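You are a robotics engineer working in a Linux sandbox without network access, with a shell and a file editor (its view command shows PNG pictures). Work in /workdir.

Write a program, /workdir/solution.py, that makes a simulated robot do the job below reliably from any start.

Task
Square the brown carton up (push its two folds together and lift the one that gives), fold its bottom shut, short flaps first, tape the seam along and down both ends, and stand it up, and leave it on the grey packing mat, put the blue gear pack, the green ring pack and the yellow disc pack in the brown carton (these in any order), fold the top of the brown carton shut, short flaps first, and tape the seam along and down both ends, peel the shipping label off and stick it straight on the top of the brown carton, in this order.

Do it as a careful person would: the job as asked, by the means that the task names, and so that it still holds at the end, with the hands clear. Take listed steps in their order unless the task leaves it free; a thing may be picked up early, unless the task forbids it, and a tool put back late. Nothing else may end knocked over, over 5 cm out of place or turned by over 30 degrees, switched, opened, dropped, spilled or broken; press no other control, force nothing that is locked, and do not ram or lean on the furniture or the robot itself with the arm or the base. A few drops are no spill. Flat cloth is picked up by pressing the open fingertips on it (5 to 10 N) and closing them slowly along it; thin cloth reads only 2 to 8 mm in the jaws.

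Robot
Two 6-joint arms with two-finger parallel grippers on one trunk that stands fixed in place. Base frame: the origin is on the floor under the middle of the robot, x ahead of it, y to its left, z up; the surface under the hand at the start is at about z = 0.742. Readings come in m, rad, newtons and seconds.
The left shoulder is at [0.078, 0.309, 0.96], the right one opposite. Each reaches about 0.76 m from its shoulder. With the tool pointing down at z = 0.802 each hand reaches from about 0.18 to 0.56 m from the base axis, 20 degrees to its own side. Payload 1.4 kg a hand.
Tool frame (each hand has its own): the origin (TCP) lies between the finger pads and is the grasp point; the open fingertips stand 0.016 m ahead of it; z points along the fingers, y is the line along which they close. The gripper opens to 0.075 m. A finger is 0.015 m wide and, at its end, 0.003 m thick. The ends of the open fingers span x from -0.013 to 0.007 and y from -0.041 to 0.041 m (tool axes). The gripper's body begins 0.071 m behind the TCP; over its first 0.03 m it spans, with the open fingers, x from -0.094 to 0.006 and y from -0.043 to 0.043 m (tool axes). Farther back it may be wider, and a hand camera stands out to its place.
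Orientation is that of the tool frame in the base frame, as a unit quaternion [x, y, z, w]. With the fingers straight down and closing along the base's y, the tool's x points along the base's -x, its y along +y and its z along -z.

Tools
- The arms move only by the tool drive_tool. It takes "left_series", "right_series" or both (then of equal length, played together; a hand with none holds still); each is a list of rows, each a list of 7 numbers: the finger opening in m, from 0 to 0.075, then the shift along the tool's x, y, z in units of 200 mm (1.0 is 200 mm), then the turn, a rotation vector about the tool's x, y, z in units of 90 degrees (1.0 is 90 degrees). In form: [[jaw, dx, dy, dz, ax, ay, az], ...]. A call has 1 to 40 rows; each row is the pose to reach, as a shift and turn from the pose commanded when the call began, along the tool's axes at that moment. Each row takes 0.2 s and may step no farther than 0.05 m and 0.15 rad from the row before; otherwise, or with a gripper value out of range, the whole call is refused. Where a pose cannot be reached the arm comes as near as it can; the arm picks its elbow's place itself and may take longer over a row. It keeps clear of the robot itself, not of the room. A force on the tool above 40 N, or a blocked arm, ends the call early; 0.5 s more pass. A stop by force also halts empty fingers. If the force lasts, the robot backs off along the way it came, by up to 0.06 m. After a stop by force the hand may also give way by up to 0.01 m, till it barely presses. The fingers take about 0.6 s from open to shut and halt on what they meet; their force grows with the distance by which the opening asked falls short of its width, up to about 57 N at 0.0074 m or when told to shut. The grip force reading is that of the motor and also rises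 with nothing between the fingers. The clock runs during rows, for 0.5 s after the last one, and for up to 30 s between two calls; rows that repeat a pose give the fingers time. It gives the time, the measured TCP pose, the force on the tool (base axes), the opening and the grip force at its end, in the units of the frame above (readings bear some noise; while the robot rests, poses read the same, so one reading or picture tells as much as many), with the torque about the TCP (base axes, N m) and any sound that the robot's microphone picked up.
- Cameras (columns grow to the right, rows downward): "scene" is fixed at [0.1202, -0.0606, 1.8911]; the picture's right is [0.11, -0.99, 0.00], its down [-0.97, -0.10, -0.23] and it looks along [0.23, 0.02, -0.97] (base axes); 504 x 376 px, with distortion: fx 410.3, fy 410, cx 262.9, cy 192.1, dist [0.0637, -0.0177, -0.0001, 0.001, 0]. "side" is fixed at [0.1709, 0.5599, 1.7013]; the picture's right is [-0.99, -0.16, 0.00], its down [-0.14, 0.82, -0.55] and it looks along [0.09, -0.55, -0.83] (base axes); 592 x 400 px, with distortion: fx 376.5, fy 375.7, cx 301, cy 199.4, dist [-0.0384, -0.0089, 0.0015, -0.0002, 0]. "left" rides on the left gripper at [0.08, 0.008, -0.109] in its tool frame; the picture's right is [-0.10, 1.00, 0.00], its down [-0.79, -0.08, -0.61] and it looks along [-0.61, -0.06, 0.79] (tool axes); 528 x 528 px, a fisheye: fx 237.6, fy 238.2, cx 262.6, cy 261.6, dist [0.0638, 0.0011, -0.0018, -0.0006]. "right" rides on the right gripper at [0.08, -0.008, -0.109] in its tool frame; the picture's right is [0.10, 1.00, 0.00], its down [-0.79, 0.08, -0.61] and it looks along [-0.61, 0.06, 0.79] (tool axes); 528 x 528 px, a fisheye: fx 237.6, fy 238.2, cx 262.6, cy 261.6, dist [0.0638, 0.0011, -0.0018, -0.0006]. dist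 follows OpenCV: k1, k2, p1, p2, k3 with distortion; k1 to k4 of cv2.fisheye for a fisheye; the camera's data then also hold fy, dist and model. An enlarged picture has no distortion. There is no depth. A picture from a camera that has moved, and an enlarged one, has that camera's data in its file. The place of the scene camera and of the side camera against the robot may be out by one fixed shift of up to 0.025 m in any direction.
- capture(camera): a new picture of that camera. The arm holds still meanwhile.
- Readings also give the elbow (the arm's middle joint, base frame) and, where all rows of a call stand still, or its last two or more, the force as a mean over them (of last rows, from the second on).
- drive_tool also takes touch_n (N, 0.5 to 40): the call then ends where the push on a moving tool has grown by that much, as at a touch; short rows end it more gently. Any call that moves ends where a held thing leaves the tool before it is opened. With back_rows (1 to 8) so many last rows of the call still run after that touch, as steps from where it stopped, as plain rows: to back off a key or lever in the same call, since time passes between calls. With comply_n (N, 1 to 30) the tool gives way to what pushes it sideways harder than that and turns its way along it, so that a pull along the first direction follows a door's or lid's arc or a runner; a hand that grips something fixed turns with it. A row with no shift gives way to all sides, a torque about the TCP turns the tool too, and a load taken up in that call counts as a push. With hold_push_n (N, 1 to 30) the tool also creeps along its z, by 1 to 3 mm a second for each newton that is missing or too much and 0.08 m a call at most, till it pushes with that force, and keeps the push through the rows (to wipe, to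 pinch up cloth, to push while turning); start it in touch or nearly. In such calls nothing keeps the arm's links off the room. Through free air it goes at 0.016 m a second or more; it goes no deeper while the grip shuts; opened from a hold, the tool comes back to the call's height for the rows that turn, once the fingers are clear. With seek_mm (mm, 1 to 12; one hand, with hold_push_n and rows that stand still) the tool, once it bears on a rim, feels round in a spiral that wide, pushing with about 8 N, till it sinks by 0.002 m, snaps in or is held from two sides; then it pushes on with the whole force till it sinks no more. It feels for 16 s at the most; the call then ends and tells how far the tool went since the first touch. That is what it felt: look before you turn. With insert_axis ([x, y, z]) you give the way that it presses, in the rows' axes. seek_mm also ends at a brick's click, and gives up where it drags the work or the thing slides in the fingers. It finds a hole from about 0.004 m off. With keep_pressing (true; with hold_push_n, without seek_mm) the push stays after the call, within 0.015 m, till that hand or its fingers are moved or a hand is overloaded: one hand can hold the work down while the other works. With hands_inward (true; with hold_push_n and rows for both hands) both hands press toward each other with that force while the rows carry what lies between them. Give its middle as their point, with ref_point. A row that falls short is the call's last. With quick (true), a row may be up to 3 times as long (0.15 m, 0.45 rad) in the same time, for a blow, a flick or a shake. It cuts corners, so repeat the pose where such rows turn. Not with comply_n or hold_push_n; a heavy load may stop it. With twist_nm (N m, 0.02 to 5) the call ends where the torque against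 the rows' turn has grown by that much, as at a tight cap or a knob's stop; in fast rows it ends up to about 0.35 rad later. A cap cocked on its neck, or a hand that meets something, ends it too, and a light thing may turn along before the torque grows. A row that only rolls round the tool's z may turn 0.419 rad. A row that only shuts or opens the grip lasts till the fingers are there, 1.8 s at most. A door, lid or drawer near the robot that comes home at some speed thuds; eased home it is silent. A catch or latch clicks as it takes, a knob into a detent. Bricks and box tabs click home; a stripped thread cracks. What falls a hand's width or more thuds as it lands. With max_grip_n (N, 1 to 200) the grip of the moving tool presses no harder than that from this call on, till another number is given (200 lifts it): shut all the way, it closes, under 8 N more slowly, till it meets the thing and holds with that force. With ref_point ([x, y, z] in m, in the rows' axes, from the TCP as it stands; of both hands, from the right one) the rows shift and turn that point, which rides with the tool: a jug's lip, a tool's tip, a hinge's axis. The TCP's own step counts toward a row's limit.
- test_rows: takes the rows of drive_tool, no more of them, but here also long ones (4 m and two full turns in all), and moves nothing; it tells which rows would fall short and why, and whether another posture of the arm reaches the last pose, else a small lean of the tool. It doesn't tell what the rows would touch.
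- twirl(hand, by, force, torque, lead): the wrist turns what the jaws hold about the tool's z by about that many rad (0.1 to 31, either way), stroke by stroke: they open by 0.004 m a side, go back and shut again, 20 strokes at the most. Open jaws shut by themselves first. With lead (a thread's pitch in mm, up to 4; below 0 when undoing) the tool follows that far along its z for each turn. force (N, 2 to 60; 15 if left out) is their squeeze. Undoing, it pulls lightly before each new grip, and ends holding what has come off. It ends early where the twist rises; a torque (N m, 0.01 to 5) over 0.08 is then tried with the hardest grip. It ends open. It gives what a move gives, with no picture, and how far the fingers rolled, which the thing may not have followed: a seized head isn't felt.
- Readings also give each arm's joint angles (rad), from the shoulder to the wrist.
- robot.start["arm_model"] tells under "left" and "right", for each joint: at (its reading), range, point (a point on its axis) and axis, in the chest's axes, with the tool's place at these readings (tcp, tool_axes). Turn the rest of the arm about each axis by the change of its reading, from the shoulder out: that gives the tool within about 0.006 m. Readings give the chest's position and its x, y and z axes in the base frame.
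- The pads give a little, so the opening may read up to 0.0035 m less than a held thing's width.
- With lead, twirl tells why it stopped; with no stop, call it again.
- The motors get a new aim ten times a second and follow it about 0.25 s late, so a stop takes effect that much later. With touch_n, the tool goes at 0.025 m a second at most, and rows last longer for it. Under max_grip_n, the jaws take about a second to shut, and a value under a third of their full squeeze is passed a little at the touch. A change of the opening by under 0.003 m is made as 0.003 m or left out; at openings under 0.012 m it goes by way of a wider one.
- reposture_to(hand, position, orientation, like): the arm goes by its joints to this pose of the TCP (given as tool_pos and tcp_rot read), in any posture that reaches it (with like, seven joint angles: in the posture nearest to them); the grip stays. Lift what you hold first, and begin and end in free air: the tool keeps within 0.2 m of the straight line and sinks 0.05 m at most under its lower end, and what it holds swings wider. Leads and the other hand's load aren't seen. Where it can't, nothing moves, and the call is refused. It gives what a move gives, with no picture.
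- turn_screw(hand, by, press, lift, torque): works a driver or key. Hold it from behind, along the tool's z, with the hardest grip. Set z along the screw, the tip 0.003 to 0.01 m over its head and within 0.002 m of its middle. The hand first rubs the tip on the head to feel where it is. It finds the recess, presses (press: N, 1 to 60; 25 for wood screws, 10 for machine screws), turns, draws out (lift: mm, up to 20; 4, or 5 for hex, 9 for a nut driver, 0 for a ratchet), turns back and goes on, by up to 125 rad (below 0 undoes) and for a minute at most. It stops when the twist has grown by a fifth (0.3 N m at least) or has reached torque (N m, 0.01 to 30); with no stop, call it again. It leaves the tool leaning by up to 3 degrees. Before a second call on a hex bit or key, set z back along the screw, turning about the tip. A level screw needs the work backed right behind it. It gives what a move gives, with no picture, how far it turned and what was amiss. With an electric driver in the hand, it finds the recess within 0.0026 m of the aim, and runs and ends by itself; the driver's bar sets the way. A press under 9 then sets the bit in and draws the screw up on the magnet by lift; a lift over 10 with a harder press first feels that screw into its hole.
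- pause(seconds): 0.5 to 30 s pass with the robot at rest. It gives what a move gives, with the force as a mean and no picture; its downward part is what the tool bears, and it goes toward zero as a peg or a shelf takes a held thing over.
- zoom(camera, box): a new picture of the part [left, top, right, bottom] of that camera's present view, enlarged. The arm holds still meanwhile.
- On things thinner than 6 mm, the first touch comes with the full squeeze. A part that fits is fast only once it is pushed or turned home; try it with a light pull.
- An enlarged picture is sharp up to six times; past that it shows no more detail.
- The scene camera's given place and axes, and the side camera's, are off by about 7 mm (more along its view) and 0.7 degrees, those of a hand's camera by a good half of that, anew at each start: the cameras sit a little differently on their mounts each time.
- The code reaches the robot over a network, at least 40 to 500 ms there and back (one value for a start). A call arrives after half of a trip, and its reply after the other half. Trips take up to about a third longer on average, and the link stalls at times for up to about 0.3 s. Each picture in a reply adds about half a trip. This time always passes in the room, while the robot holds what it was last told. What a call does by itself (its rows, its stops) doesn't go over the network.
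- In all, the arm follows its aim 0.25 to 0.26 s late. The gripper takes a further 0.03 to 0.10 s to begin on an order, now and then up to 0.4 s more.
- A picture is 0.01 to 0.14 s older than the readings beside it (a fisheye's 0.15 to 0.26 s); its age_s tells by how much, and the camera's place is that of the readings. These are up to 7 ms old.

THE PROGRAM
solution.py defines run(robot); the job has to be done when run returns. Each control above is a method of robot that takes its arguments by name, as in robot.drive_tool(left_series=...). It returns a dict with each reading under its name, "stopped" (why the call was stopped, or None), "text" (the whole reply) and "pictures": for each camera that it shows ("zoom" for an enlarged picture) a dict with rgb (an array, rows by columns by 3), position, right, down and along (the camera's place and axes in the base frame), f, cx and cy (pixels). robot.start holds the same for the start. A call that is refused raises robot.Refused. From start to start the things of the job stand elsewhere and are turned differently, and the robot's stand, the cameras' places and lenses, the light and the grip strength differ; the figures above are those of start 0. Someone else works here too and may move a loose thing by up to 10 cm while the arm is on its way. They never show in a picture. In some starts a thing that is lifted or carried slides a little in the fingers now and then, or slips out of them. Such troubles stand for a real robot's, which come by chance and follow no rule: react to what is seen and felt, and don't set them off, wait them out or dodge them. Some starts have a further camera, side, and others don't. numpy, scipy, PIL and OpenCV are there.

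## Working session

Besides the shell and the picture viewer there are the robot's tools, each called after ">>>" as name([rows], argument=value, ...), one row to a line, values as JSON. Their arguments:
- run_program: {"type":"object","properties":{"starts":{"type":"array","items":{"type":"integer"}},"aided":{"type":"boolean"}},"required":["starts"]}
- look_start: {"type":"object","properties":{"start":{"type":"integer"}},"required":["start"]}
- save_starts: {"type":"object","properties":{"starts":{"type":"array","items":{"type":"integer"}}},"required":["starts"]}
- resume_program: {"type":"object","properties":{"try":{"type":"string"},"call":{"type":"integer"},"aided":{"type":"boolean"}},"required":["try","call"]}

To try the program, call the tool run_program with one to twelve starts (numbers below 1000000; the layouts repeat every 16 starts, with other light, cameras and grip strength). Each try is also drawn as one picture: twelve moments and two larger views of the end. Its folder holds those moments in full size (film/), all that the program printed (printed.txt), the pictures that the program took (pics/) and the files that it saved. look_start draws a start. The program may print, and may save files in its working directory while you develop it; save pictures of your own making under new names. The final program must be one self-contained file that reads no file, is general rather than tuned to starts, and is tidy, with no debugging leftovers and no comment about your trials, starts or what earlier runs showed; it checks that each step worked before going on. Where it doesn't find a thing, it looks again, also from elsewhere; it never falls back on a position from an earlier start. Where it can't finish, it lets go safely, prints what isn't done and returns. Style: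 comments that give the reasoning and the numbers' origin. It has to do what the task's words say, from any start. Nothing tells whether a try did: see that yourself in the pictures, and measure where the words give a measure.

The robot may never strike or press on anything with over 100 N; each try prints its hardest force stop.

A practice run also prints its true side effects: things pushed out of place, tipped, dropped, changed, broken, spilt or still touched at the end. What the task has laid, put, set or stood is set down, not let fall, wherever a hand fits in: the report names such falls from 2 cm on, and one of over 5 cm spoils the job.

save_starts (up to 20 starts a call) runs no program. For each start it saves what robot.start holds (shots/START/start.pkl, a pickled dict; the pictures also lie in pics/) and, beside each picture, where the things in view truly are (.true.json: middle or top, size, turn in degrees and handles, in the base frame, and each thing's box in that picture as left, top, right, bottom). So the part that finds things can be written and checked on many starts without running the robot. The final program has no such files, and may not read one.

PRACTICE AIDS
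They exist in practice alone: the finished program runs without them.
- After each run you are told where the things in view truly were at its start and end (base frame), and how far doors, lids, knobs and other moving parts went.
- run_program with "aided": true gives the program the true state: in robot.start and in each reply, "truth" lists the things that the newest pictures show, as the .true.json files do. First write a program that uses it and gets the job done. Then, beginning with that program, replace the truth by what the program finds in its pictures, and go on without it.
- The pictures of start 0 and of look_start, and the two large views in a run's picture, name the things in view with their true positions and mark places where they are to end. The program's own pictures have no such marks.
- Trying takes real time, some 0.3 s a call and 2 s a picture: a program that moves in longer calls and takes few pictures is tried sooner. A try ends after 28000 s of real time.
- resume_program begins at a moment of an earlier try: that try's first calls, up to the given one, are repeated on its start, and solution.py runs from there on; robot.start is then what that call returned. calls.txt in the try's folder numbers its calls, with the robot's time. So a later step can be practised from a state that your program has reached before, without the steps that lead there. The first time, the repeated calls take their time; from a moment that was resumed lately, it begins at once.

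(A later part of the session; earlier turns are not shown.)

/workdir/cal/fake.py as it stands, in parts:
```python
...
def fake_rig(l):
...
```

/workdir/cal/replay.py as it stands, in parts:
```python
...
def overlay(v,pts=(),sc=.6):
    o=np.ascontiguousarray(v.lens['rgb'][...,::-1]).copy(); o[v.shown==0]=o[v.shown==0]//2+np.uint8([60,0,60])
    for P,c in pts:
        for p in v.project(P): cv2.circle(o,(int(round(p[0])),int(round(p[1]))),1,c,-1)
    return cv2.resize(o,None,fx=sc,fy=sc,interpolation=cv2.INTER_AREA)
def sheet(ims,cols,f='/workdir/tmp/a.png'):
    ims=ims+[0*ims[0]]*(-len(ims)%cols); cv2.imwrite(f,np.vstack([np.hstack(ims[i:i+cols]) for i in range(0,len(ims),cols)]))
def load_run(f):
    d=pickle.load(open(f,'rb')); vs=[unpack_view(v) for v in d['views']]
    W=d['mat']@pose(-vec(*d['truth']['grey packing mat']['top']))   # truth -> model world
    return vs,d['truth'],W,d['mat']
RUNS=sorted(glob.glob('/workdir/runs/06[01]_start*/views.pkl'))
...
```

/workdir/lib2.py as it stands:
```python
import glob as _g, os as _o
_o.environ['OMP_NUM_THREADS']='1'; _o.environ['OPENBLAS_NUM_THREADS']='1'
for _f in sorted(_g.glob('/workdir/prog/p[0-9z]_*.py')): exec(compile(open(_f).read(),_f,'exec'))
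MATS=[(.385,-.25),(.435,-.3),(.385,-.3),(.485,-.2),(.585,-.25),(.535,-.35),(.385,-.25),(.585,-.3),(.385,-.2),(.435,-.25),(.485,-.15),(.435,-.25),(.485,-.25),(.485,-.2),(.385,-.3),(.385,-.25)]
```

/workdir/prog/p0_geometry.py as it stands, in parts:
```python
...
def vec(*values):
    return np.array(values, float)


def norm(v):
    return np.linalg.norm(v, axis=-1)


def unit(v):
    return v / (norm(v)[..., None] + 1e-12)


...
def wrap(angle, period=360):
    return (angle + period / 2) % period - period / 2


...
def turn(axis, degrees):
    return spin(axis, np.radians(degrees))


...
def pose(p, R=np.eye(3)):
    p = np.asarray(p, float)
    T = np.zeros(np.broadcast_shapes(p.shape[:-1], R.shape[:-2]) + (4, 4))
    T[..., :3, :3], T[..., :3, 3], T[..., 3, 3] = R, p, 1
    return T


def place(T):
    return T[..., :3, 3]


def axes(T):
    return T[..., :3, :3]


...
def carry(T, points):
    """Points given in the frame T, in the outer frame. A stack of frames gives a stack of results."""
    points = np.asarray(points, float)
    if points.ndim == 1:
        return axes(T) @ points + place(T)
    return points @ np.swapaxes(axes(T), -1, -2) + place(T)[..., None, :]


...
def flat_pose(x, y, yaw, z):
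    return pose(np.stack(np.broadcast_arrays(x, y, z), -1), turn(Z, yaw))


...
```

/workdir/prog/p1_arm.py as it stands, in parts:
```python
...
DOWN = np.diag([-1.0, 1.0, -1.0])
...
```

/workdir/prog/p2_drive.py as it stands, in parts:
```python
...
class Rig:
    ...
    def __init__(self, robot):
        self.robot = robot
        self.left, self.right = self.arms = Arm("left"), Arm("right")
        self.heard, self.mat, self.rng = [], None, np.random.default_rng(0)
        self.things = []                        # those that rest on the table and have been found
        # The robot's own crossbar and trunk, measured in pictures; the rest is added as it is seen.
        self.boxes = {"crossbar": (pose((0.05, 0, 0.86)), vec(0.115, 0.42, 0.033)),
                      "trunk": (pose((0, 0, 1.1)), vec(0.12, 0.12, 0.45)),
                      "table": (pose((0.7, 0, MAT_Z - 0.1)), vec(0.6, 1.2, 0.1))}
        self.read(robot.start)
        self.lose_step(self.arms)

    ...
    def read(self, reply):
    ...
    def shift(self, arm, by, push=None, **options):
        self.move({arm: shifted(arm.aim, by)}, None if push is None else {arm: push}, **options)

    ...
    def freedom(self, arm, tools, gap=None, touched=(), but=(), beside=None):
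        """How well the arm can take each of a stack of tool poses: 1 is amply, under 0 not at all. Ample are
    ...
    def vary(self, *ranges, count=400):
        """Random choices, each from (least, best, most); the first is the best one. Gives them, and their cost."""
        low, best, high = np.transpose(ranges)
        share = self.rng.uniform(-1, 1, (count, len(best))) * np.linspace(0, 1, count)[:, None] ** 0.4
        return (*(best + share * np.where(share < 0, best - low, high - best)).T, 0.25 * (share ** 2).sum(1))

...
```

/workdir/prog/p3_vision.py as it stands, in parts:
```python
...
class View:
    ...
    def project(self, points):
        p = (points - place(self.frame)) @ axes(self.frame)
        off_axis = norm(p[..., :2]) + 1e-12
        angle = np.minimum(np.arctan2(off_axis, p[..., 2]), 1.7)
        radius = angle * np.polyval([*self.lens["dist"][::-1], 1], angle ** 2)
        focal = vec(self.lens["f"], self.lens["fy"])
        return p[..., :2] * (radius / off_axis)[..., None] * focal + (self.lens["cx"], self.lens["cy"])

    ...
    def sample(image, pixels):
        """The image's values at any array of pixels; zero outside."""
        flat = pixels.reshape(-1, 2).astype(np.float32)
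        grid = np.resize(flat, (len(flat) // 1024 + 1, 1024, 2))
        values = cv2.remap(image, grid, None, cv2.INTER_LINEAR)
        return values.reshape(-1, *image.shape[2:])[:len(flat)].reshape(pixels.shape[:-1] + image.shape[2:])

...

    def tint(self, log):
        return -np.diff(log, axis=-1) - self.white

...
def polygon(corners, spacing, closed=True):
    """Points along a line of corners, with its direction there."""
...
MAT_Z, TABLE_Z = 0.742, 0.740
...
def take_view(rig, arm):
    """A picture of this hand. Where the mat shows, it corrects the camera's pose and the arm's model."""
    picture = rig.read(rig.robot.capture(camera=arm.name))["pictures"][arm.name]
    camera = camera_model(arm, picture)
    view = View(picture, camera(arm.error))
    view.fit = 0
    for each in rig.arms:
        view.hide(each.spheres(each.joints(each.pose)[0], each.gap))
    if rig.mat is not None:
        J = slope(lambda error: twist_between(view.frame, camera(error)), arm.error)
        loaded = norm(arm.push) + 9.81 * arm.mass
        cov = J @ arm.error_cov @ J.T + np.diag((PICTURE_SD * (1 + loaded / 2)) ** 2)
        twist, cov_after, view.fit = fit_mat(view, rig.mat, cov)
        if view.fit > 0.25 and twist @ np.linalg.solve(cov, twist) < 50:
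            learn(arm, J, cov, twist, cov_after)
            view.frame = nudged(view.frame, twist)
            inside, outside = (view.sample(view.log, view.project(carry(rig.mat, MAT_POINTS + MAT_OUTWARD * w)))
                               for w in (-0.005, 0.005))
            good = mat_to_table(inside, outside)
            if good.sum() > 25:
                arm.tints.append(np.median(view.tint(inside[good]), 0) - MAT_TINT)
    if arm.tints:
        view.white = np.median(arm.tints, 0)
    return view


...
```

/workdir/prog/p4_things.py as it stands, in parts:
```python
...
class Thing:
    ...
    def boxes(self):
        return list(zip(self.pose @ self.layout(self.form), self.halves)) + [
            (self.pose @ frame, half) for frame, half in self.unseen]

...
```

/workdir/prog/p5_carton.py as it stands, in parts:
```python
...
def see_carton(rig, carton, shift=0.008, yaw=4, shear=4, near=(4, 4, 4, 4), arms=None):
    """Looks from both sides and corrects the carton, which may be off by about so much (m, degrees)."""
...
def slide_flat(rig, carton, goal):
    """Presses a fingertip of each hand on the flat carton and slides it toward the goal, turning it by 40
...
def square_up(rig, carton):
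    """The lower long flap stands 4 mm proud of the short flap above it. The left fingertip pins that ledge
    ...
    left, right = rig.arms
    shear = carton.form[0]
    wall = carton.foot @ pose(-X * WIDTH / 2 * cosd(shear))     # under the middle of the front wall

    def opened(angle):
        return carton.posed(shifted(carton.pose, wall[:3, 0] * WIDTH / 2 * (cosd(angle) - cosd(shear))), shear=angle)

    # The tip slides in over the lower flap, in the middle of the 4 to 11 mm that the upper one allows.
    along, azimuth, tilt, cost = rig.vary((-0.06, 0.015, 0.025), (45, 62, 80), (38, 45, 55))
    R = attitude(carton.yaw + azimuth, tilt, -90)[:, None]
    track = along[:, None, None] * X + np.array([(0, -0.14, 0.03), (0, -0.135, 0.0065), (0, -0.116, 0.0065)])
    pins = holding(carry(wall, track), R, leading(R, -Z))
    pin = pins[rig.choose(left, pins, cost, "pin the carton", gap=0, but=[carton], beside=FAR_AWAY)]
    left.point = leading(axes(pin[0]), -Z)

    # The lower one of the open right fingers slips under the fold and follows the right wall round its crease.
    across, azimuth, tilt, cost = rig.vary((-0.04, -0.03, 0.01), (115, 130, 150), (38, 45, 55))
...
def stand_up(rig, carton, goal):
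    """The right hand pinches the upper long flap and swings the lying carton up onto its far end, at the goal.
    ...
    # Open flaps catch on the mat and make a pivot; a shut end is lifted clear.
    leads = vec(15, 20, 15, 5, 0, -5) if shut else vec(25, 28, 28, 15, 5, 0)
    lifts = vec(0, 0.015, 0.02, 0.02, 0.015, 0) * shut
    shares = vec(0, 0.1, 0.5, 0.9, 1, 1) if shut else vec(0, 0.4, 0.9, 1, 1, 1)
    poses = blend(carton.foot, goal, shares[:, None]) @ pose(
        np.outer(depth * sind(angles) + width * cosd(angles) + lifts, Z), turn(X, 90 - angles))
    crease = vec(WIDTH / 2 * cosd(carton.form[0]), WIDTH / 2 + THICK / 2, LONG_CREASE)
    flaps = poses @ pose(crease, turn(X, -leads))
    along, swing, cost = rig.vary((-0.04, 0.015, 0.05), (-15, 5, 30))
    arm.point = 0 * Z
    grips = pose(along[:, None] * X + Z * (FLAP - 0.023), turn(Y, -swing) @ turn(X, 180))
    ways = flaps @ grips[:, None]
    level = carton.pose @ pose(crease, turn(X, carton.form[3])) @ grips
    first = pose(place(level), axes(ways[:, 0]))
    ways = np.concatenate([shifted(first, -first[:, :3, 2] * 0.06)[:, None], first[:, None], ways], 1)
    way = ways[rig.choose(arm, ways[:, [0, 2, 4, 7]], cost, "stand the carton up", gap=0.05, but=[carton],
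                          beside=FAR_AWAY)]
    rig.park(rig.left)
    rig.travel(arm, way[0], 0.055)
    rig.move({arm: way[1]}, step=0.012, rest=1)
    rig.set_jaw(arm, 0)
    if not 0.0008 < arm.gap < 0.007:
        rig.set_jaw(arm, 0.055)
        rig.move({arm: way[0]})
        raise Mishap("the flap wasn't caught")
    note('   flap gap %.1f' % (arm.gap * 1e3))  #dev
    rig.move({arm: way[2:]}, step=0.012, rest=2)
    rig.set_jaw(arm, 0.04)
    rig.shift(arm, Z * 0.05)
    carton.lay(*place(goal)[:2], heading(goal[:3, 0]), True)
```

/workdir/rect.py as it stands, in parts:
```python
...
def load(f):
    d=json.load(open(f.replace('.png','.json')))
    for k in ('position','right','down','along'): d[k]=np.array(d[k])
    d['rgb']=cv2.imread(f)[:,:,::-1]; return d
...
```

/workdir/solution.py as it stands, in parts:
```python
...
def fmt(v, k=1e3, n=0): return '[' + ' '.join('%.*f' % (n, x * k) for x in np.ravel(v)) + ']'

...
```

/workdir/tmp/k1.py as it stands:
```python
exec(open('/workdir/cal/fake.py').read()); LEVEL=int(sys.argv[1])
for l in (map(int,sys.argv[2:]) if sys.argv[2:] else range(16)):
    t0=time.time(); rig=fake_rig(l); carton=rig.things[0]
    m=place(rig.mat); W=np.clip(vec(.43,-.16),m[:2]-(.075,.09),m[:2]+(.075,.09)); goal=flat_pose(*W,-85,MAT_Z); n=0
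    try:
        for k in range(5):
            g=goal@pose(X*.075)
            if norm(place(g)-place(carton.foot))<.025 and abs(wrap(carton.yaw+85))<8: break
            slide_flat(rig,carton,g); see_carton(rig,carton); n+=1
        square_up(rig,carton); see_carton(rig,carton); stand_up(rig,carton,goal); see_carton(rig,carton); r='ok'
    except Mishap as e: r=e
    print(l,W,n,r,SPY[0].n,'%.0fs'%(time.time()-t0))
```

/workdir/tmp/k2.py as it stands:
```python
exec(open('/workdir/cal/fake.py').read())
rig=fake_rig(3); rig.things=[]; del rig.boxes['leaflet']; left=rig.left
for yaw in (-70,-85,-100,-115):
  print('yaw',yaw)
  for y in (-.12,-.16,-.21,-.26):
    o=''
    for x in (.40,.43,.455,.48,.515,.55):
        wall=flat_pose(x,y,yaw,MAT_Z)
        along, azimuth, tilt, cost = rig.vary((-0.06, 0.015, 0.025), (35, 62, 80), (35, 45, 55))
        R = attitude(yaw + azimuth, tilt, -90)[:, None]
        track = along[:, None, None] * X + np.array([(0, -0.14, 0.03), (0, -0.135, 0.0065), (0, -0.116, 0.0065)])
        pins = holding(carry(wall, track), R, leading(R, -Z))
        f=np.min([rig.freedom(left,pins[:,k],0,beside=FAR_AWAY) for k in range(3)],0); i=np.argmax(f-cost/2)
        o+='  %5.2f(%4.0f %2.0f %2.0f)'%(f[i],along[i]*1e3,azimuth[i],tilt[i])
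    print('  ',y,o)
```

View /workdir/tmp/a.png

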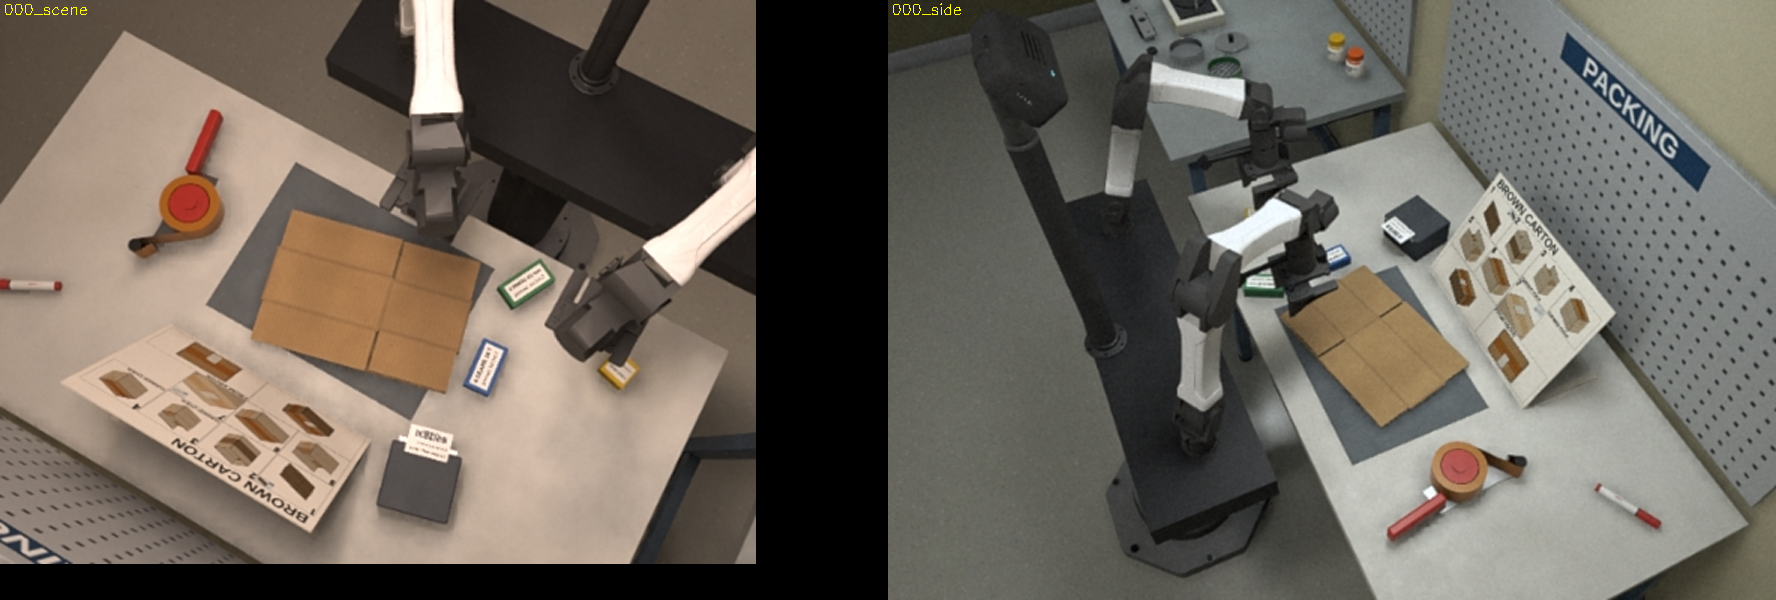

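```bash
cd /workdir && cat > tmp/t1.py <<'E'
import json,numpy as np,cv2
def ray(n,u,v):
    d=json.load(open('shots/3/pics/000_%s.json'%n)); K=np.array([[d['f'],0,d['cx']],[0,d.get('fy',d['f']),d['cy']],[0,0,1]])
    x,y=cv2.undistortPoints(np.array([[[u/1.5,v/1.5]]]),K,np.array(d['dist']))[0,0]
    w=np.array(d['right'])*x+np.array(d['down'])*y+d['along']; return np.array(d['position']),w/np.linalg.norm(w)
def tri(a,b):
    (p,d),(q,e)=ray('scene',*a),ray('side',b[0]-888,b[1]); t=np.linalg.lstsq(np.c_[d,-e],q-p,rcond=None)[0]; return (p+d*t[0]).round(3),(q+e*t[1]).round(3)
print('corner top',tri((327,61),(1276,484))); print('corner low',tri((327,77),(1278,495))); print('pole',tri((594,72),(1105,343))); print('table corner',tri((125,31),(1385,625)))
p,d=ray('side',1020-888,140); 
for y in (0,): print('pole top',p+d*(y-p[1])/d[1]); p,d=ray('side',1066-888,90); print('head front',p+d*(y-p[1])/d[1]); p,d=ray('side',1040-888,125); print('head low',p+d*(y-p[1])/d[1])
E
python3 tmp/t1.py
```

```text
corner top (array([ 0.155, -0.431,  0.828]), array([ 0.144, -0.424,  0.83 ]))
corner low (array([ 0.16 , -0.434,  0.774]), array([ 0.145, -0.424,  0.777]))
pole (array([-0.058,  0.003,  0.84 ]), array([-0.067,  0.009,  0.845]))
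table corner (array([ 0.291, -0.778,  0.834]), array([ 0.216, -0.735,  0.831]))
pole top [-0.06328624  0.          1.40838463]
head front [0.02476511 0.         1.47241482]
head low [-0.02795283  0.          1.42483511]
```

```bash
cd /workdir && cat > tmp/t2.py <<'E'
exec(open('/workdir/cal/replay.py').read())
vs,T,W,mat=load_run(RUNS[4]); ys=np.arange(-.42,.43,.01); L=lambda x,z: carry(W,np.c_[0*ys+x,ys,0*ys+z])
ims=[]
for v in [vs[i] for i in (1,2,3,6,8,9)]:
    v.lens['rgb']=(255*(v.lens['rgb']/255)**.6).astype(np.uint8)
    ims.append(overlay(v,[(L(.165,.893),(0,0,255)),(L(.165,.827),(0,255,255)),(L(.15,.84),(0,255,0)),(L(.15,.78),(255,0,0))],sc=.95))
sheet(ims,3)
E
python3 tmp/t2.py
```

```text
(no output)
```

View /workdir/tmp/a.png

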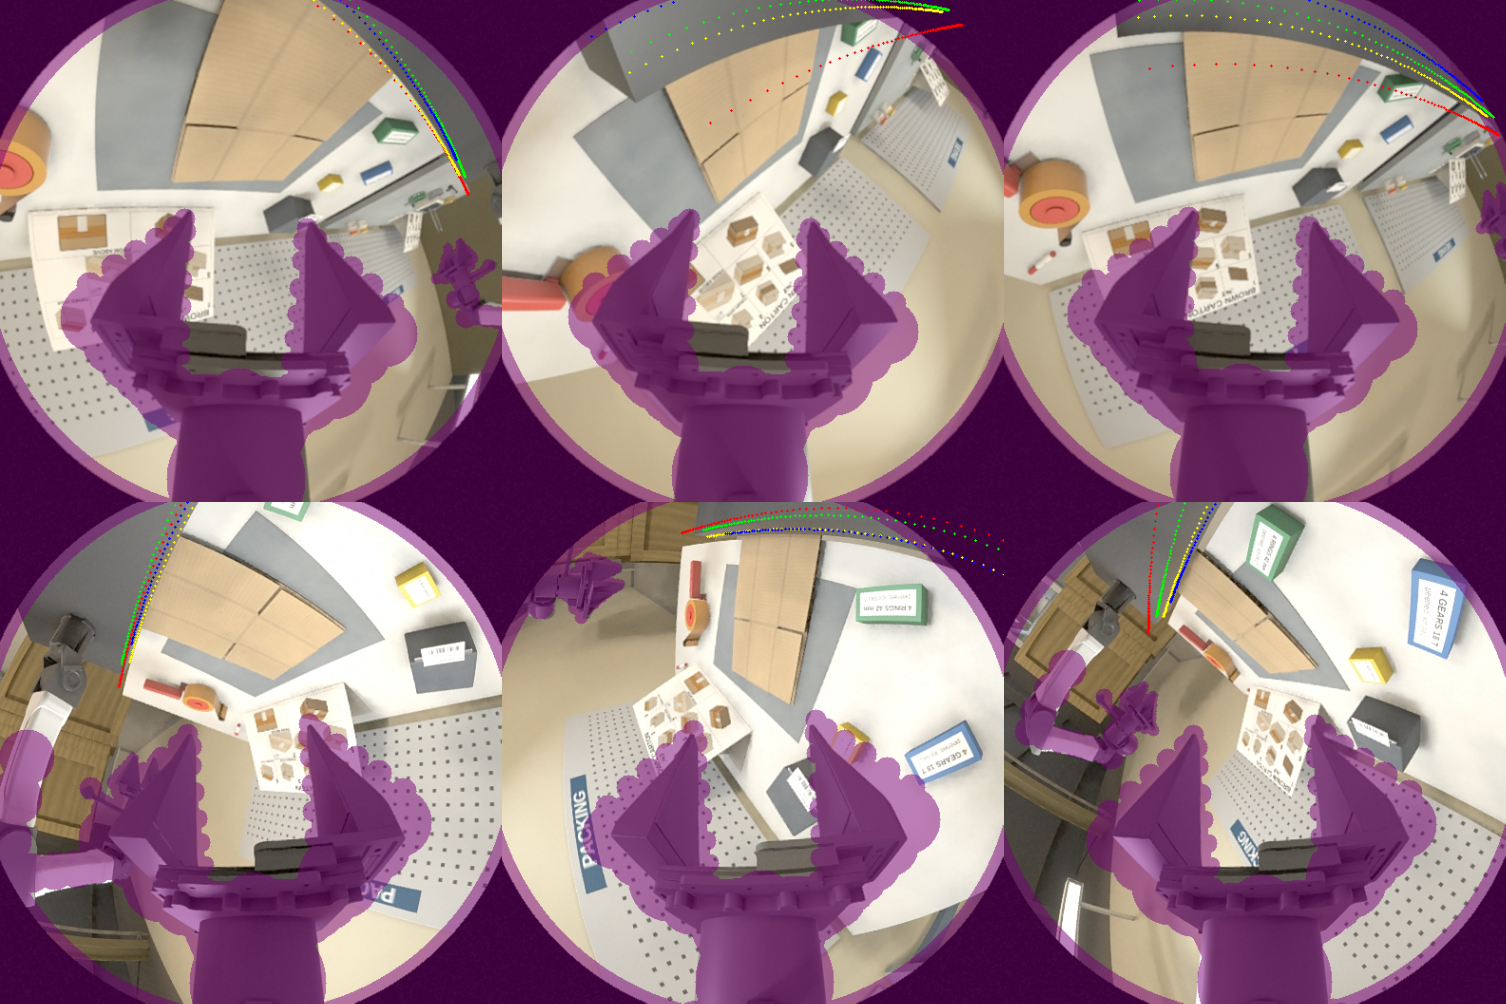

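```bash
cd /workdir && cat > tmp/t3.py <<'E'
exec(open('/workdir/cal/replay.py').read())
ys=np.arange(-.4,.41,.01); data=[load_run(f) for f in RUNS]
xs=np.arange(.13,.21,.004); zs=np.arange(.76,.90,.004); S=np.zeros((len(xs),len(zs)))
for vs,T,W,mat in data:
  for v in vs:
    P=np.zeros((len(xs),len(zs),len(ys),3)); P[...,0]=xs[:,None,None]; P[...,2]=zs[None,:,None]; P[...,1]=ys; P=P@axes(W).T+place(W)
    d=unit(P-place(v.frame)); n=unit(np.cross(Y,d)); n*=np.sign(n[...,:1]+n[...,2:]); D=norm(P-place(v.frame))[...,None]
    a,b=v.project(P-n*D*.012),v.project(P+n*D*.012)
    S+=((v.sample(v.log[...,1],b)-v.sample(v.log[...,1],a)>.4)*v.sample(v.shown,a)*v.sample(v.shown,b)).sum(-1)
np.set_printoptions(linewidth=250); print(xs.round(3))
for j in range(len(zs)-1,-1,-2): print('%.3f'%zs[j],' '.join('%4d'%s for s in S[:,j]))
E
python3 tmp/t3.py
```

```text
[0.13  0.134 0.138 0.142 0.146 0.15  0.154 0.158 0.162 0.166 0.17  0.174 0.178 0.182 0.186 0.19  0.194 0.198 0.202 0.206]
0.896   29   28   30   40   63   99   92  146  167  221  237  214  218  253  237  196  269  265  228  268
0.888   18   15   16   12   32   90  104  123  168  229  235  192  178  214  268  214  220  254  318  229
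0.880    9    6   10    7    9   44  118  142  228  262  262  198  225  234  222  248  231  264  302  311
0.872    5    4    9    8    5   13   68  184  304  292  267  222  240  285  232  248  275  339  334  271
0.864    7    5   10    7    5   12   39  158  395  362  291  273  310  293  265  255  347  358  266  246
0.856    8   10   19   21   24   31   61  170  409  467  323  307  318  308  319  330  350  255  224  254
0.848   13    9    5    1    2   13   43  178  356  465  423  364  361  382  368  403  271  201  249  260
0.840    5    5    1    0    0   16   60  189  365  452  502  466  452  459  436  352  219  207  209  243
0.832    4    2    3    4    2   23  100  216  371  481  550  614  604  506  381  252  204  222  186  142
0.824    2    4    2    1    9   37  116  248  401  597  681  770  682  450  305  206  243  175  139  115
0.816    5    2    2    4   23   48  139  281  461  777  906  749  521  346  231  251  207  137   99   58
0.808    2    4    3    6   33   66  159  329  722 1068  936  612  324  294  274  225  168  115   78   63
0.800    3    2    3   18   42   79  192  568 1085 1133  829  311  215  264  305  182   93   98  100   77
0.792    1    2    2   31   37   91  496  947 1171 1091  373  235  232  244  194  164  104   72   90  100
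0.784    1    2   17   30   79  400  722 1102 1149  697  269  262  254  142   88  116  123  100   89   85
0.776    3    2   33   99  342  568  836 1069  851  520  251  265  158   76   49   93  107  104  102   96
0.768    7   49  124  321  434  670  882  859  792  467  242  150   93   65   58   44   97  112  118  104
0.760   59  140  310  353  527  644  796  859  758  390  165   48   79   71   65   33   41   93  141  130
```

```bash
cd /workdir && python3 - <<'E'
s=open('prog/p2_drive.py').read()
s=s.replace('''        # The robot's own crossbar and trunk, measured in pictures; the rest is added as it is seen.
        self.boxes = {"crossbar": (pose((0.05, 0, 0.86)), vec(0.115, 0.42, 0.033)),
                      "trunk": (pose((0, 0, 1.1)), vec(0.12, 0.12, 0.45)),''','''        # The robot's own crossbar and mast, measured in pictures; the rest is added as it is seen.
        self.boxes = {"crossbar": (pose((0.025, 0, 0.828)), vec(0.14, 0.43, 0.034)),
                      "mast": (pose((-0.06, 0, 1.2)), vec(0.045, 0.045, 0.4)),''')
open('prog/p2_drive.py','w').write(s)
s=open('prog/p3_vision.py').read()
s=s.replace('''    def tint(self, log):''','''    def hide_box(self, frame, half):
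        """Blanks the top and the +x side of a box."""
        for face in (((1, 1, 1), (-1, 1, 1), (-1, -1, 1), (1, -1, 1)), ((1, 1, 1), (1, -1, 1), (1, -1, -1), (1, 1, -1))):
            rim = carry(frame, polygon(half * face, 0.005)[0])
            cv2.fillPoly(self.shown, [self.project(rim).astype(np.int32)], 0)

    def tint(self, log):''')
s=s.replace('''    if rig.mat is not None:
        J = slope''','''    view.hide_box(*rig.boxes["crossbar"])
    if rig.mat is not None:
        J = slope''')
open('prog/p3_vision.py','w').write(s)
E
cat > tmp/t4.py <<'E'
exec(open('/workdir/cal/replay.py').read())
vs,T,W,mat=load_run(RUNS[4])
for v in vs: v.hide_box(pose((0.025, 0, 0.828)), vec(0.14, 0.43, 0.034))
sheet([overlay(v,sc=.4) for v in vs[:12]],6)
E
python3 tmp/t4.py; python3 tmp/k2.py; python3 tmp/k1.py 0
```

```text
yaw -70
   -0.12   -0.22(  15 73 39)   0.99(   9 68 35)   1.00(  16 64 39)   1.00(  15 62 45)   1.00(  15 62 45)   1.00(   9 64 46)
   -0.16   -0.20(  17 59 39)   0.82(  16 46 36)   1.00(  -8 61 39)   1.00(   4 58 44)   1.00(  -1 57 44)   1.00( -16 57 43)
   -0.21   -0.27(  17 47 39)   0.24(  19 42 41)   0.74( -18 39 41)   1.00( -26 51 42)   1.00( -25 50 47)   1.00( -40 48 44)
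   -0.26   -0.34( -27 43 41)  -0.07( -14 41 44)   0.13( -47 43 36)   0.20( -56 38 47)   1.00( -50 43 51)   0.29( -24 41 55)
yaw -85
   -0.12   -0.91(  18 68 38)   0.29(  17 70 36)   1.00(  15 60 37)   1.00(  12 61 44)   1.00(  15 62 45)   1.00(  15 62 45)
   -0.16   -0.75(   9 71 36)   0.32(  17 73 36)   1.00(  19 63 38)   1.00(  15 63 44)   1.00(  15 62 45)   1.00(  15 62 45)
   -0.21   -0.06(  19 71 44)   0.20(  20 51 37)   1.00(  16 44 39)   1.00(  13 62 44)   1.00(   9 60 45)   1.00(  10 60 47)
   -0.26   -0.09(  15 59 48)  -0.02(  11 51 39)   1.00( -26 37 37)   1.00( -12 52 44)   1.00( -13 51 46)   1.00(  -3 46 49)
yaw -100
   -0.12   -0.71( -53 36 40)   0.54( -40 41 43)   0.99(  -7 55 42)   1.00(  15 62 45)   1.00(  15 62 45)   1.00(  15 62 45)
   -0.16   -0.89( -35 74 38)   0.48( -47 64 38)   1.00(  -9 58 41)   1.00(  15 62 45)   1.00(  15 62 45)   1.00(  15 62 45)
   -0.21   -0.69( -50 75 37)   0.90( -46 35 37)   1.00( -11 56 42)   1.00(  15 62 45)   1.00(  15 62 45)   1.00(  15 62 45)
   -0.26   -0.93( -56 42 43)   0.83( -52 39 38)   1.00(  -2 54 41)   1.00(  15 62 45)   1.00(  15 62 45)   1.00(  15 62 45)
yaw -115
   -0.12    0.92( -54 42 45)   1.00( -17 55 46)   1.00(  15 62 45)   1.00(  15 62 45)   1.00(  15 62 45)   1.00(  15 62 45)
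   -0.16    0.64( -38 41 45)   1.00( -21 59 43)   1.00(  15 62 45)   1.00(  15 62 45)   1.00(  15 62 45)   1.00(  15 62 45)
   -0.21    1.00( -57 41 36)   1.00( -15 55 46)   1.00(  15 62 45)   1.00(  15 62 45)   1.00(  15 62 45)   1.00(  15 62 45)
   -0.26    0.93( -41 38 45)   1.00( -10 55 43)   1.00(  15 62 45)   1.00(  15 62 45)   1.00(  15 62 45)   1.00(  15 62 45)
0 [ 0.43 -0.16] 1 the left hand has no room to pin the carton 10 0s
1 [ 0.43 -0.21] 0 the left hand has no room to pin the carton 0 0s
2 [ 0.43 -0.21] 1 the left hand has no room to pin the carton 10 0s
3 [ 0.43 -0.16] 1 the left hand has no room to pin the carton 10 0s
4 [ 0.51 -0.16] 2 the right hand has no room to stand the carton up 30 1s
5 [ 0.46 -0.26] 1 the right hand has no room to stand the carton up 22 1s
6 [ 0.43 -0.16] 3 the left hand has no room to pin the carton 26 1s
7 [ 0.51 -0.21] 2 the right hand has no room to stand the carton up 30 1s
8 [ 0.43 -0.16] 1 the left hand has no room to pin the carton 10 0s
9 [ 0.43 -0.16] 1 the left hand has no room to pin the carton 10 1s
10 [ 0.43 -0.16] 1 the left hand has no room to pin the carton 10 0s
11 [ 0.43 -0.16] 0 the left hand has no room to pin the carton 0 0s
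12 [ 0.43 -0.16] 1 the left hand has no room to pin the carton 10 0s
13 [ 0.43 -0.16] 1 the left hand has no room to pin the carton 10 0s
14 [ 0.43 -0.21] 1 the left hand has no room to pin the carton 10 0s
15 [ 0.43 -0.16] 1 the left hand has no room to pin the carton 10 0s
```

View /workdir/tmp/a.png

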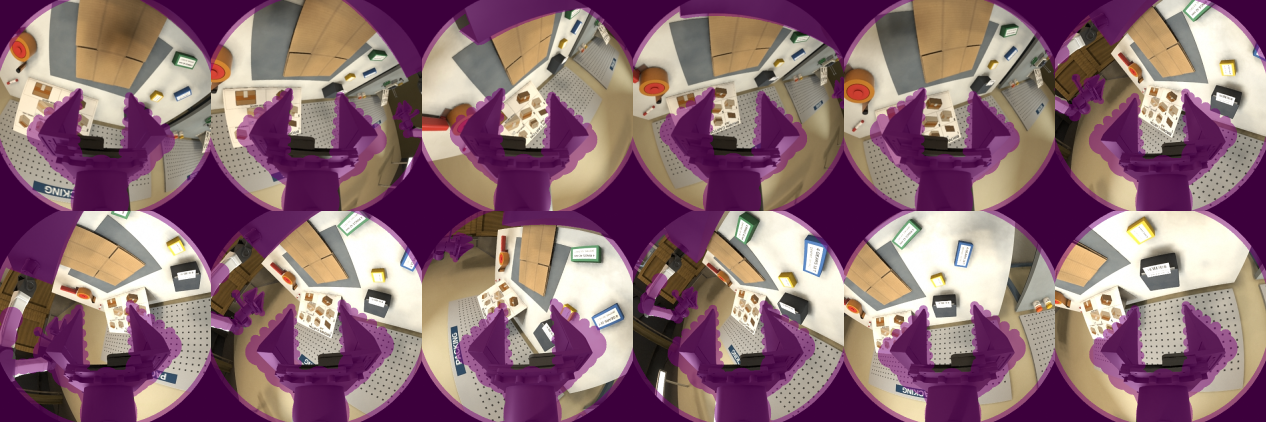

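```bash
cd /workdir && cat > tmp/k4.py <<'E'
exec(open('/workdir/cal/fake.py').read())
rig=fake_rig(3); c=rig.things[0]; rig.things=[]; del rig.boxes['leaflet']
class Got(Exception): pass
def ch(arm,ways,cost,what,**sc):
    f=np.array([rig.freedom(arm,ways[:,k],**sc) for k in range(ways.shape[1])]); i=np.argmax(f.min(0)-cost/2); raise Got(f[:,i],cost[i],ways[i])
rig.choose=ch
for shut in (0,90):
 for yaw in (-70,-85,-100):
  print('shut',shut,'yaw',yaw)
  for y in (-.14,-.2,-.26):
    o=''
    for x in (.43,.455,.48,.515,.56):
        c.form=np.r_[86.,np.zeros(4),[shut]*4]; c.lay(x,y,yaw,False)
        try: stand_up(rig,c,flat_pose(.44,y,-85,MAT_Z))
        except Got as e: o+='  %s'%fmt(e.args[0],1,1)
    print('  ',y,o)
E
python3 tmp/k4.py
```

```text
shut 0 yaw -70
   -0.14   [-0.4 0.2 1.0 -1.1]  [-0.2 0.5 1.0 -1.1]  [-0.0 0.8 1.0 -1.1]  [0.4 1.0 1.0 -1.2]  [1.0 1.0 1.0 -1.1]
   -0.2   [0.0 0.1 1.0 -0.9]  [0.1 0.4 1.0 -0.9]  [0.3 0.8 1.0 -0.9]  [0.8 1.0 1.0 -0.9]  [1.0 1.0 1.0 -0.9]
   -0.26   [-0.4 -0.1 1.0 -0.4]  [-0.4 0.2 1.0 -0.4]  [-0.3 0.5 1.0 -0.3]  [0.2 1.0 1.0 -0.2]  [1.0 1.0 1.0 -0.2]
shut 0 yaw -85
   -0.14   [0.2 0.8 1.0 -1.2]  [0.6 1.0 1.0 -1.1]  [0.6 1.0 1.0 -1.1]  [0.9 1.0 1.0 -1.1]  [1.0 1.0 1.0 -1.1]
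   -0.2   [-0.4 -0.1 1.0 -0.9]  [-0.4 0.1 1.0 -0.9]  [-0.2 0.5 1.0 -0.9]  [0.1 1.0 1.0 -0.9]  [0.8 1.0 1.0 -0.9]
   -0.26   [0.0 0.2 1.0 -0.2]  [0.1 0.5 1.0 -0.2]  [0.1 0.8 1.0 -0.2]  [0.7 1.0 1.0 -0.2]  [1.0 1.0 1.0 -0.2]
shut 0 yaw -100
   -0.14   [1.0 1.0 1.0 -1.2]  [1.0 1.0 1.0 -1.1]  [1.0 1.0 1.0 -1.1]  [1.0 1.0 1.0 -1.1]  [1.0 1.0 1.0 -1.2]
   -0.2   [0.4 0.6 1.0 -0.9]  [0.4 0.8 1.0 -0.9]  [0.4 1.0 1.0 -0.9]  [0.8 1.0 1.0 -0.9]  [1.0 1.0 1.0 -0.9]
   -0.26   [1.0 1.0 1.0 -0.2]  [1.0 1.0 1.0 -0.2]  [1.0 1.0 1.0 -0.2]  [1.0 1.0 1.0 -0.1]  [1.0 1.0 1.0 -0.2]
shut 90 yaw -70
   -0.14   [0.1 0.5 1.0 0.1]  [0.3 0.8 1.0 0.3]  [0.3 1.0 1.0 0.3]  [0.5 1.0 1.0 0.5]  [0.9 1.0 1.0 0.9]
   -0.2   [0.4 0.3 1.0 0.3]  [0.2 0.6 1.0 0.3]  [0.2 0.8 1.0 0.5]  [0.5 1.0 1.0 0.6]  [1.0 1.0 1.0 1.0]
   -0.26   [-0.8 -0.7 1.0 1.0]  [-0.4 -0.1 1.0 1.0]  [-0.1 0.2 1.0 1.0]  [0.5 1.0 1.0 1.0]  [1.0 1.0 1.0 1.0]
shut 90 yaw -85
   -0.14   [1.0 1.0 1.0 1.0]  [1.0 1.0 1.0 1.0]  [1.0 1.0 1.0 1.0]  [1.0 1.0 1.0 1.0]  [1.0 1.0 1.0 1.0]
   -0.2   [1.0 1.0 1.0 1.0]  [1.0 1.0 1.0 1.0]  [1.0 1.0 1.0 1.0]  [1.0 1.0 1.0 1.0]  [1.0 1.0 1.0 1.0]
   -0.26   [1.0 1.0 1.0 1.0]  [1.0 1.0 1.0 1.0]  [1.0 1.0 1.0 1.0]  [1.0 1.0 1.0 1.0]  [1.0 1.0 1.0 1.0]
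shut 90 yaw -100
   -0.14   [1.0 1.0 1.0 1.0]  [1.0 1.0 1.0 1.0]  [1.0 1.0 1.0 1.0]  [1.0 1.0 1.0 1.0]  [1.0 1.0 1.0 1.0]
   -0.2   [1.0 1.0 1.0 1.0]  [1.0 1.0 1.0 1.0]  [1.0 1.0 1.0 1.0]  [1.0 1.0 1.0 1.0]  [1.0 1.0 1.0 1.0]
   -0.26   [1.0 1.0 1.0 1.0]  [1.0 1.0 1.0 1.0]  [1.0 1.0 1.0 1.0]  [1.0 1.0 1.0 1.0]  [1.0 1.0 1.0 1.0]
```

```bash
cd /workdir && python3 - <<'E'
s=open('prog/p5_carton.py').read()
s=s.replace("turn(Y, -swing) @ turn(X, 180))","turn(Y, -swing) @ DOWN)")
open('prog/p5_carton.py','w').write(s)
E
cat > tmp/k4.py <<'E'
exec(open('/workdir/cal/fake.py').read())
rig=fake_rig(3); c=rig.things[0]; rig.things=[]; del rig.boxes['leaflet']
class Got(Exception): pass
def ch(arm,ways,cost,what,**sc):
    f=np.array([rig.freedom(arm,ways[:,k],**sc) for k in range(ways.shape[1])]); i=np.argmax(f.min(0)-cost/2); raise Got(f[:,i],cost[i],ways[i])
rig.choose=ch
for shut in (0,90):
 for yaw in (-70,-85,-100):
  print('shut',shut,'yaw',yaw)
  for y in (-.14,-.2,-.26):
    o=''
    for x,gx in ((.43,.40),(.455,.42),(.48,.445),(.515,.475),(.56,.51)):
        c.form=np.r_[86.,np.zeros(4),[shut]*4]; c.lay(x,y,yaw,False)
        try: stand_up(rig,c,flat_pose(gx,y,-85,MAT_Z))
        except Got as e: o+='  %s'%fmt(e.args[0],1,1)
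    print('  ',y,o)
E
python3 tmp/k4.py
```

```text
shut 0 yaw -70
   -0.14   [0.6 0.9 1.0 0.6]  [0.2 0.9 1.0 0.2]  [1.0 1.0 1.0 -0.7]  [1.0 1.0 1.0 -1.1]  [1.0 1.0 1.0 -2.7]
   -0.2   [0.6 0.7 1.0 0.6]  [0.7 1.0 1.0 0.3]  [0.8 1.0 1.0 -0.4]  [1.0 1.0 1.0 -1.4]  [1.0 1.0 1.0 -2.5]
   -0.26   [0.8 0.7 1.0 0.4]  [1.0 1.0 1.0 0.1]  [1.0 1.0 1.0 -0.6]  [1.0 1.0 1.0 -1.4]  [1.0 1.0 1.0 -2.5]
shut 0 yaw -85
   -0.14   [-0.0 0.3 1.0 -0.0]  [-0.2 0.5 1.0 -0.2]  [-0.2 0.8 1.0 -0.6]  [0.4 1.0 1.0 -1.2]  [1.0 1.0 1.0 -2.7]
   -0.2   [-0.0 -0.0 1.0 -0.0]  [-0.1 0.4 1.0 0.0]  [-0.2 0.6 1.0 -0.4]  [0.2 1.0 1.0 -1.4]  [1.0 1.0 1.0 -2.5]
   -0.26   [0.3 0.4 1.0 0.2]  [0.1 0.5 1.0 0.0]  [-0.2 0.6 1.0 -0.6]  [0.2 1.0 1.0 -1.4]  [1.0 1.0 1.0 -2.5]
shut 0 yaw -100
   -0.14   [-0.3 -0.0 1.0 0.6]  [-0.1 0.5 1.0 0.2]  [-0.1 0.7 1.0 -0.6]  [0.5 0.9 1.0 -1.2]  [1.0 1.0 1.0 -2.7]
   -0.2   [-0.2 -0.2 1.0 0.4]  [-0.0 0.3 1.0 0.1]  [0.1 0.8 1.0 -0.4]  [0.4 1.0 1.0 -1.4]  [1.0 1.0 1.0 -2.6]
   -0.26   [-0.1 -0.1 1.0 0.4]  [-0.0 0.1 1.0 -0.0]  [-0.2 0.5 1.0 -0.6]  [0.2 0.9 1.0 -1.4]  [0.8 1.0 1.0 -2.4]
shut 90 yaw -70
   -0.14   [-0.5 -0.4 0.3 0.3]  [0.1 0.7 1.0 1.0]  [0.5 1.0 1.0 1.0]  [1.0 1.0 1.0 1.0]  [1.0 1.0 1.0 -0.2]
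   -0.2   [1.0 0.8 1.0 1.0]  [1.0 1.0 1.0 1.0]  [1.0 1.0 1.0 1.0]  [1.0 1.0 1.0 1.0]  [1.0 1.0 1.0 0.0]
   -0.26   [1.0 1.0 1.0 1.0]  [1.0 1.0 1.0 1.0]  [1.0 1.0 1.0 1.0]  [1.0 1.0 1.0 1.0]  [0.8 1.0 1.0 0.1]
shut 90 yaw -85
   -0.14   [-0.4 -0.1 0.6 1.0]  [-0.0 0.3 0.6 1.0]  [0.3 0.7 0.6 1.0]  [0.3 1.0 1.0 0.3]  [0.5 1.0 1.0 -0.2]
   -0.2   [-0.7 -0.6 1.0 1.0]  [-0.4 -0.2 1.0 1.0]  [0.0 0.4 0.9 1.0]  [0.4 0.9 1.0 0.4]  [0.5 1.0 1.0 0.0]
   -0.26   [-0.3 -0.2 1.0 1.0]  [-0.0 0.3 1.0 1.0]  [0.2 0.8 1.0 1.0]  [0.7 1.0 1.0 0.9]  [0.0 1.0 1.0 0.0]
shut 90 yaw -100
   -0.14   [-0.4 -0.0 0.8 1.0]  [0.1 0.7 0.6 1.0]  [0.4 1.0 0.7 1.0]  [0.7 1.0 0.9 1.0]  [0.6 1.0 1.0 -0.2]
   -0.2   [-0.7 -0.5 1.0 1.0]  [-0.3 0.1 1.0 1.0]  [0.0 0.5 1.0 1.0]  [0.5 1.0 1.0 1.0]  [0.5 1.0 1.0 0.0]
   -0.26   [-0.7 -0.8 1.0 1.0]  [-0.4 -0.2 1.0 1.0]  [-0.1 0.3 1.0 1.0]  [0.4 0.8 1.0 1.0]  [0.6 1.0 1.0 0.1]
```

```bash
cd /workdir && python3 - <<'E'
s=open('prog/p5_carton.py').read()
s=s.replace('''    along, swing, cost = rig.vary((-0.04, 0.015, 0.05), (-15, 5, 30))
    arm.point = 0 * Z
    grips = pose(along[:, None] * X + Z * (FLAP - 0.023), turn(Y, -swing) @ DOWN)
''','''    along, height, swing, cost = rig.vary((-0.05, 0.01, 0.06), (0.026, 0.04, 0.052), (-25, 0, 35), count=800)
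    arm.point = 0 * Z
    grips = pose(np.c_[along, 0 * along, height], turn(Y, swing) @ turn(Z, np.arange(800) % 2 * 180) @ DOWN)
''')
s=s.replace("first[:, :3, 2] * 0.06)","first[:, :3, 2] * (FLAP + 0.03 - height[:, None]))")
s=s.replace("rig.shift(arm, Z * 0.05)\n","rig.shift(arm, -arm.aim[:3, 2] * 0.075)\n")
s=s.replace("rig.vary((-0.06, 0.015, 0.025), (45, 62, 80), (38, 45, 55))","rig.vary((-0.06, 0.01, 0.022), (38, 62, 80), (36, 45, 55))")
open('prog/p5_carton.py','w').write(s)
E
python3 tmp/k4.py; cat > tmp/k1.py <<'E'
exec(open('/workdir/cal/fake.py').read()); LEVEL=int(sys.argv[1])
for l in (map(int,sys.argv[2:]) if sys.argv[2:] else range(16)):
    t0=time.time(); rig=fake_rig(l); carton=rig.things[0]
    m=place(rig.mat); y=np.clip(-.16,m[1]-.09,m[1]+.09); goal=flat_pose(max(.42,m[0]-.14),y,-85,MAT_Z); n=0
    g=flat_pose(np.clip(.49,m[0]-.06,m[0]+.07),y,-95,MAT_Z)@pose(X*.075)
    try:
        for k in range(5):
            if norm(place(g)-place(carton.foot))<.015 and abs(wrap(carton.yaw+95))<5: break
            slide_flat(rig,carton,g); see_carton(rig,carton); n+=1
        square_up(rig,carton); see_carton(rig,carton); stand_up(rig,carton,goal); see_carton(rig,carton); r='ok'
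    except Mishap as e: r=e
    print(l,n,r,SPY[0].n,'%.0fs'%(time.time()-t0))
E
python3 tmp/k1.py 0
```

```text
shut 0 yaw -70
   -0.14   [1.0 1.0 1.0 1.0]  [1.0 1.0 1.0 1.0]  [1.0 1.0 1.0 0.9]  [1.0 1.0 1.0 -0.6]  [1.0 1.0 1.0 -1.8]
   -0.2   [1.0 1.0 1.0 1.0]  [1.0 1.0 1.0 1.0]  [1.0 1.0 1.0 0.8]  [0.5 1.0 1.0 -0.9]  [1.0 1.0 1.0 -1.6]
   -0.26   [1.0 1.0 1.0 1.0]  [1.0 1.0 1.0 0.6]  [1.0 1.0 1.0 0.3]  [1.0 1.0 1.0 -1.2]  [1.0 1.0 1.0 -1.9]
shut 0 yaw -85
   -0.14   [0.5 1.0 1.0 0.5]  [0.7 1.0 1.0 0.6]  [0.8 1.0 1.0 0.8]  [1.0 1.0 1.0 -0.5]  [1.0 1.0 1.0 -1.7]
   -0.2   [1.0 1.0 1.0 0.9]  [0.7 1.0 1.0 0.6]  [0.6 1.0 1.0 0.5]  [0.4 1.0 1.0 -1.0]  [1.0 1.0 1.0 -1.7]
   -0.26   [1.0 0.9 1.0 0.8]  [0.9 1.0 1.0 0.5]  [0.4 1.0 1.0 0.2]  [0.4 1.0 1.0 -1.2]  [1.0 1.0 1.0 -1.8]
shut 0 yaw -100
   -0.14   [1.0 1.0 1.0 1.0]  [0.9 1.0 1.0 0.7]  [0.5 0.9 1.0 0.5]  [0.8 1.0 1.0 -0.7]  [1.0 1.0 1.0 -1.8]
   -0.2   [1.0 1.0 1.0 0.9]  [0.7 1.0 1.0 0.6]  [0.1 1.0 1.0 0.1]  [0.9 1.0 1.0 -0.9]  [1.0 1.0 1.0 -1.8]
   -0.26   [1.0 1.0 1.0 1.0]  [1.0 1.0 1.0 0.7]  [1.0 1.0 1.0 0.1]  [0.2 1.0 1.0 -1.2]  [1.0 1.0 1.0 -1.8]
shut 90 yaw -70
   -0.14   [1.0 1.0 1.0 1.0]  [1.0 1.0 1.0 1.0]  [1.0 1.0 1.0 1.0]  [1.0 1.0 1.0 1.0]  [1.0 1.0 1.0 0.3]
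   -0.2   [1.0 1.0 1.0 1.0]  [1.0 1.0 1.0 1.0]  [1.0 1.0 1.0 1.0]  [1.0 1.0 1.0 1.0]  [1.0 1.0 1.0 0.3]
   -0.26   [1.0 1.0 1.0 1.0]  [1.0 1.0 1.0 1.0]  [1.0 1.0 1.0 1.0]  [1.0 1.0 1.0 1.0]  [0.6 1.0 1.0 0.4]
shut 90 yaw -85
   -0.14   [1.0 1.0 1.0 1.0]  [1.0 1.0 1.0 1.0]  [1.0 1.0 1.0 1.0]  [0.8 1.0 1.0 1.0]  [1.0 1.0 1.0 0.4]
   -0.2   [1.0 1.0 1.0 1.0]  [1.0 1.0 1.0 1.0]  [1.0 1.0 1.0 1.0]  [1.0 1.0 1.0 1.0]  [0.8 1.0 1.0 0.3]
   -0.26   [1.0 1.0 1.0 1.0]  [1.0 1.0 1.0 1.0]  [1.0 1.0 1.0 1.0]  [1.0 1.0 1.0 1.0]  [0.4 1.0 1.0 0.3]
shut 90 yaw -100
   -0.14   [1.0 1.0 1.0 1.0]  [1.0 1.0 1.0 1.0]  [1.0 1.0 1.0 1.0]  [1.0 1.0 1.0 1.0]  [0.6 1.0 1.0 0.3]
   -0.2   [1.0 1.0 1.0 1.0]  [1.0 1.0 1.0 1.0]  [1.0 1.0 1.0 1.0]  [1.0 1.0 1.0 1.0]  [0.7 1.0 1.0 0.3]
   -0.26   [1.0 1.0 1.0 1.0]  [1.0 1.0 1.0 1.0]  [1.0 1.0 1.0 1.0]  [1.0 1.0 1.0 1.0]  [1.0 1.0 1.0 0.4]
0 1 the right hand has no room to lift the fold 10 0s
1 1 the right hand has no room to lift the fold 10 0s
2 1 the right hand has no room to lift the fold 10 0s
3 1 the right hand has no room to lift the fold 10 0s
4 2 ok 39 3s
5 5 ok 63 2s
6 3 the right hand has no room to lift the fold 26 1s
7 2 ok 39 2s
8 1 the right hand has no room to lift the fold 10 0s
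9 1 the right hand has no room to lift the fold 10 1s
10 1 the right hand has no room to lift the fold 10 0s
11 1 the right hand has no room to lift the fold 10 0s
12 1 ok 32 2s
13 1 the right hand has no room to lift the fold 10 0s
14 1 the right hand has no room to lift the fold 10 0s
15 1 the right hand has no room to lift the fold 10 0s
```

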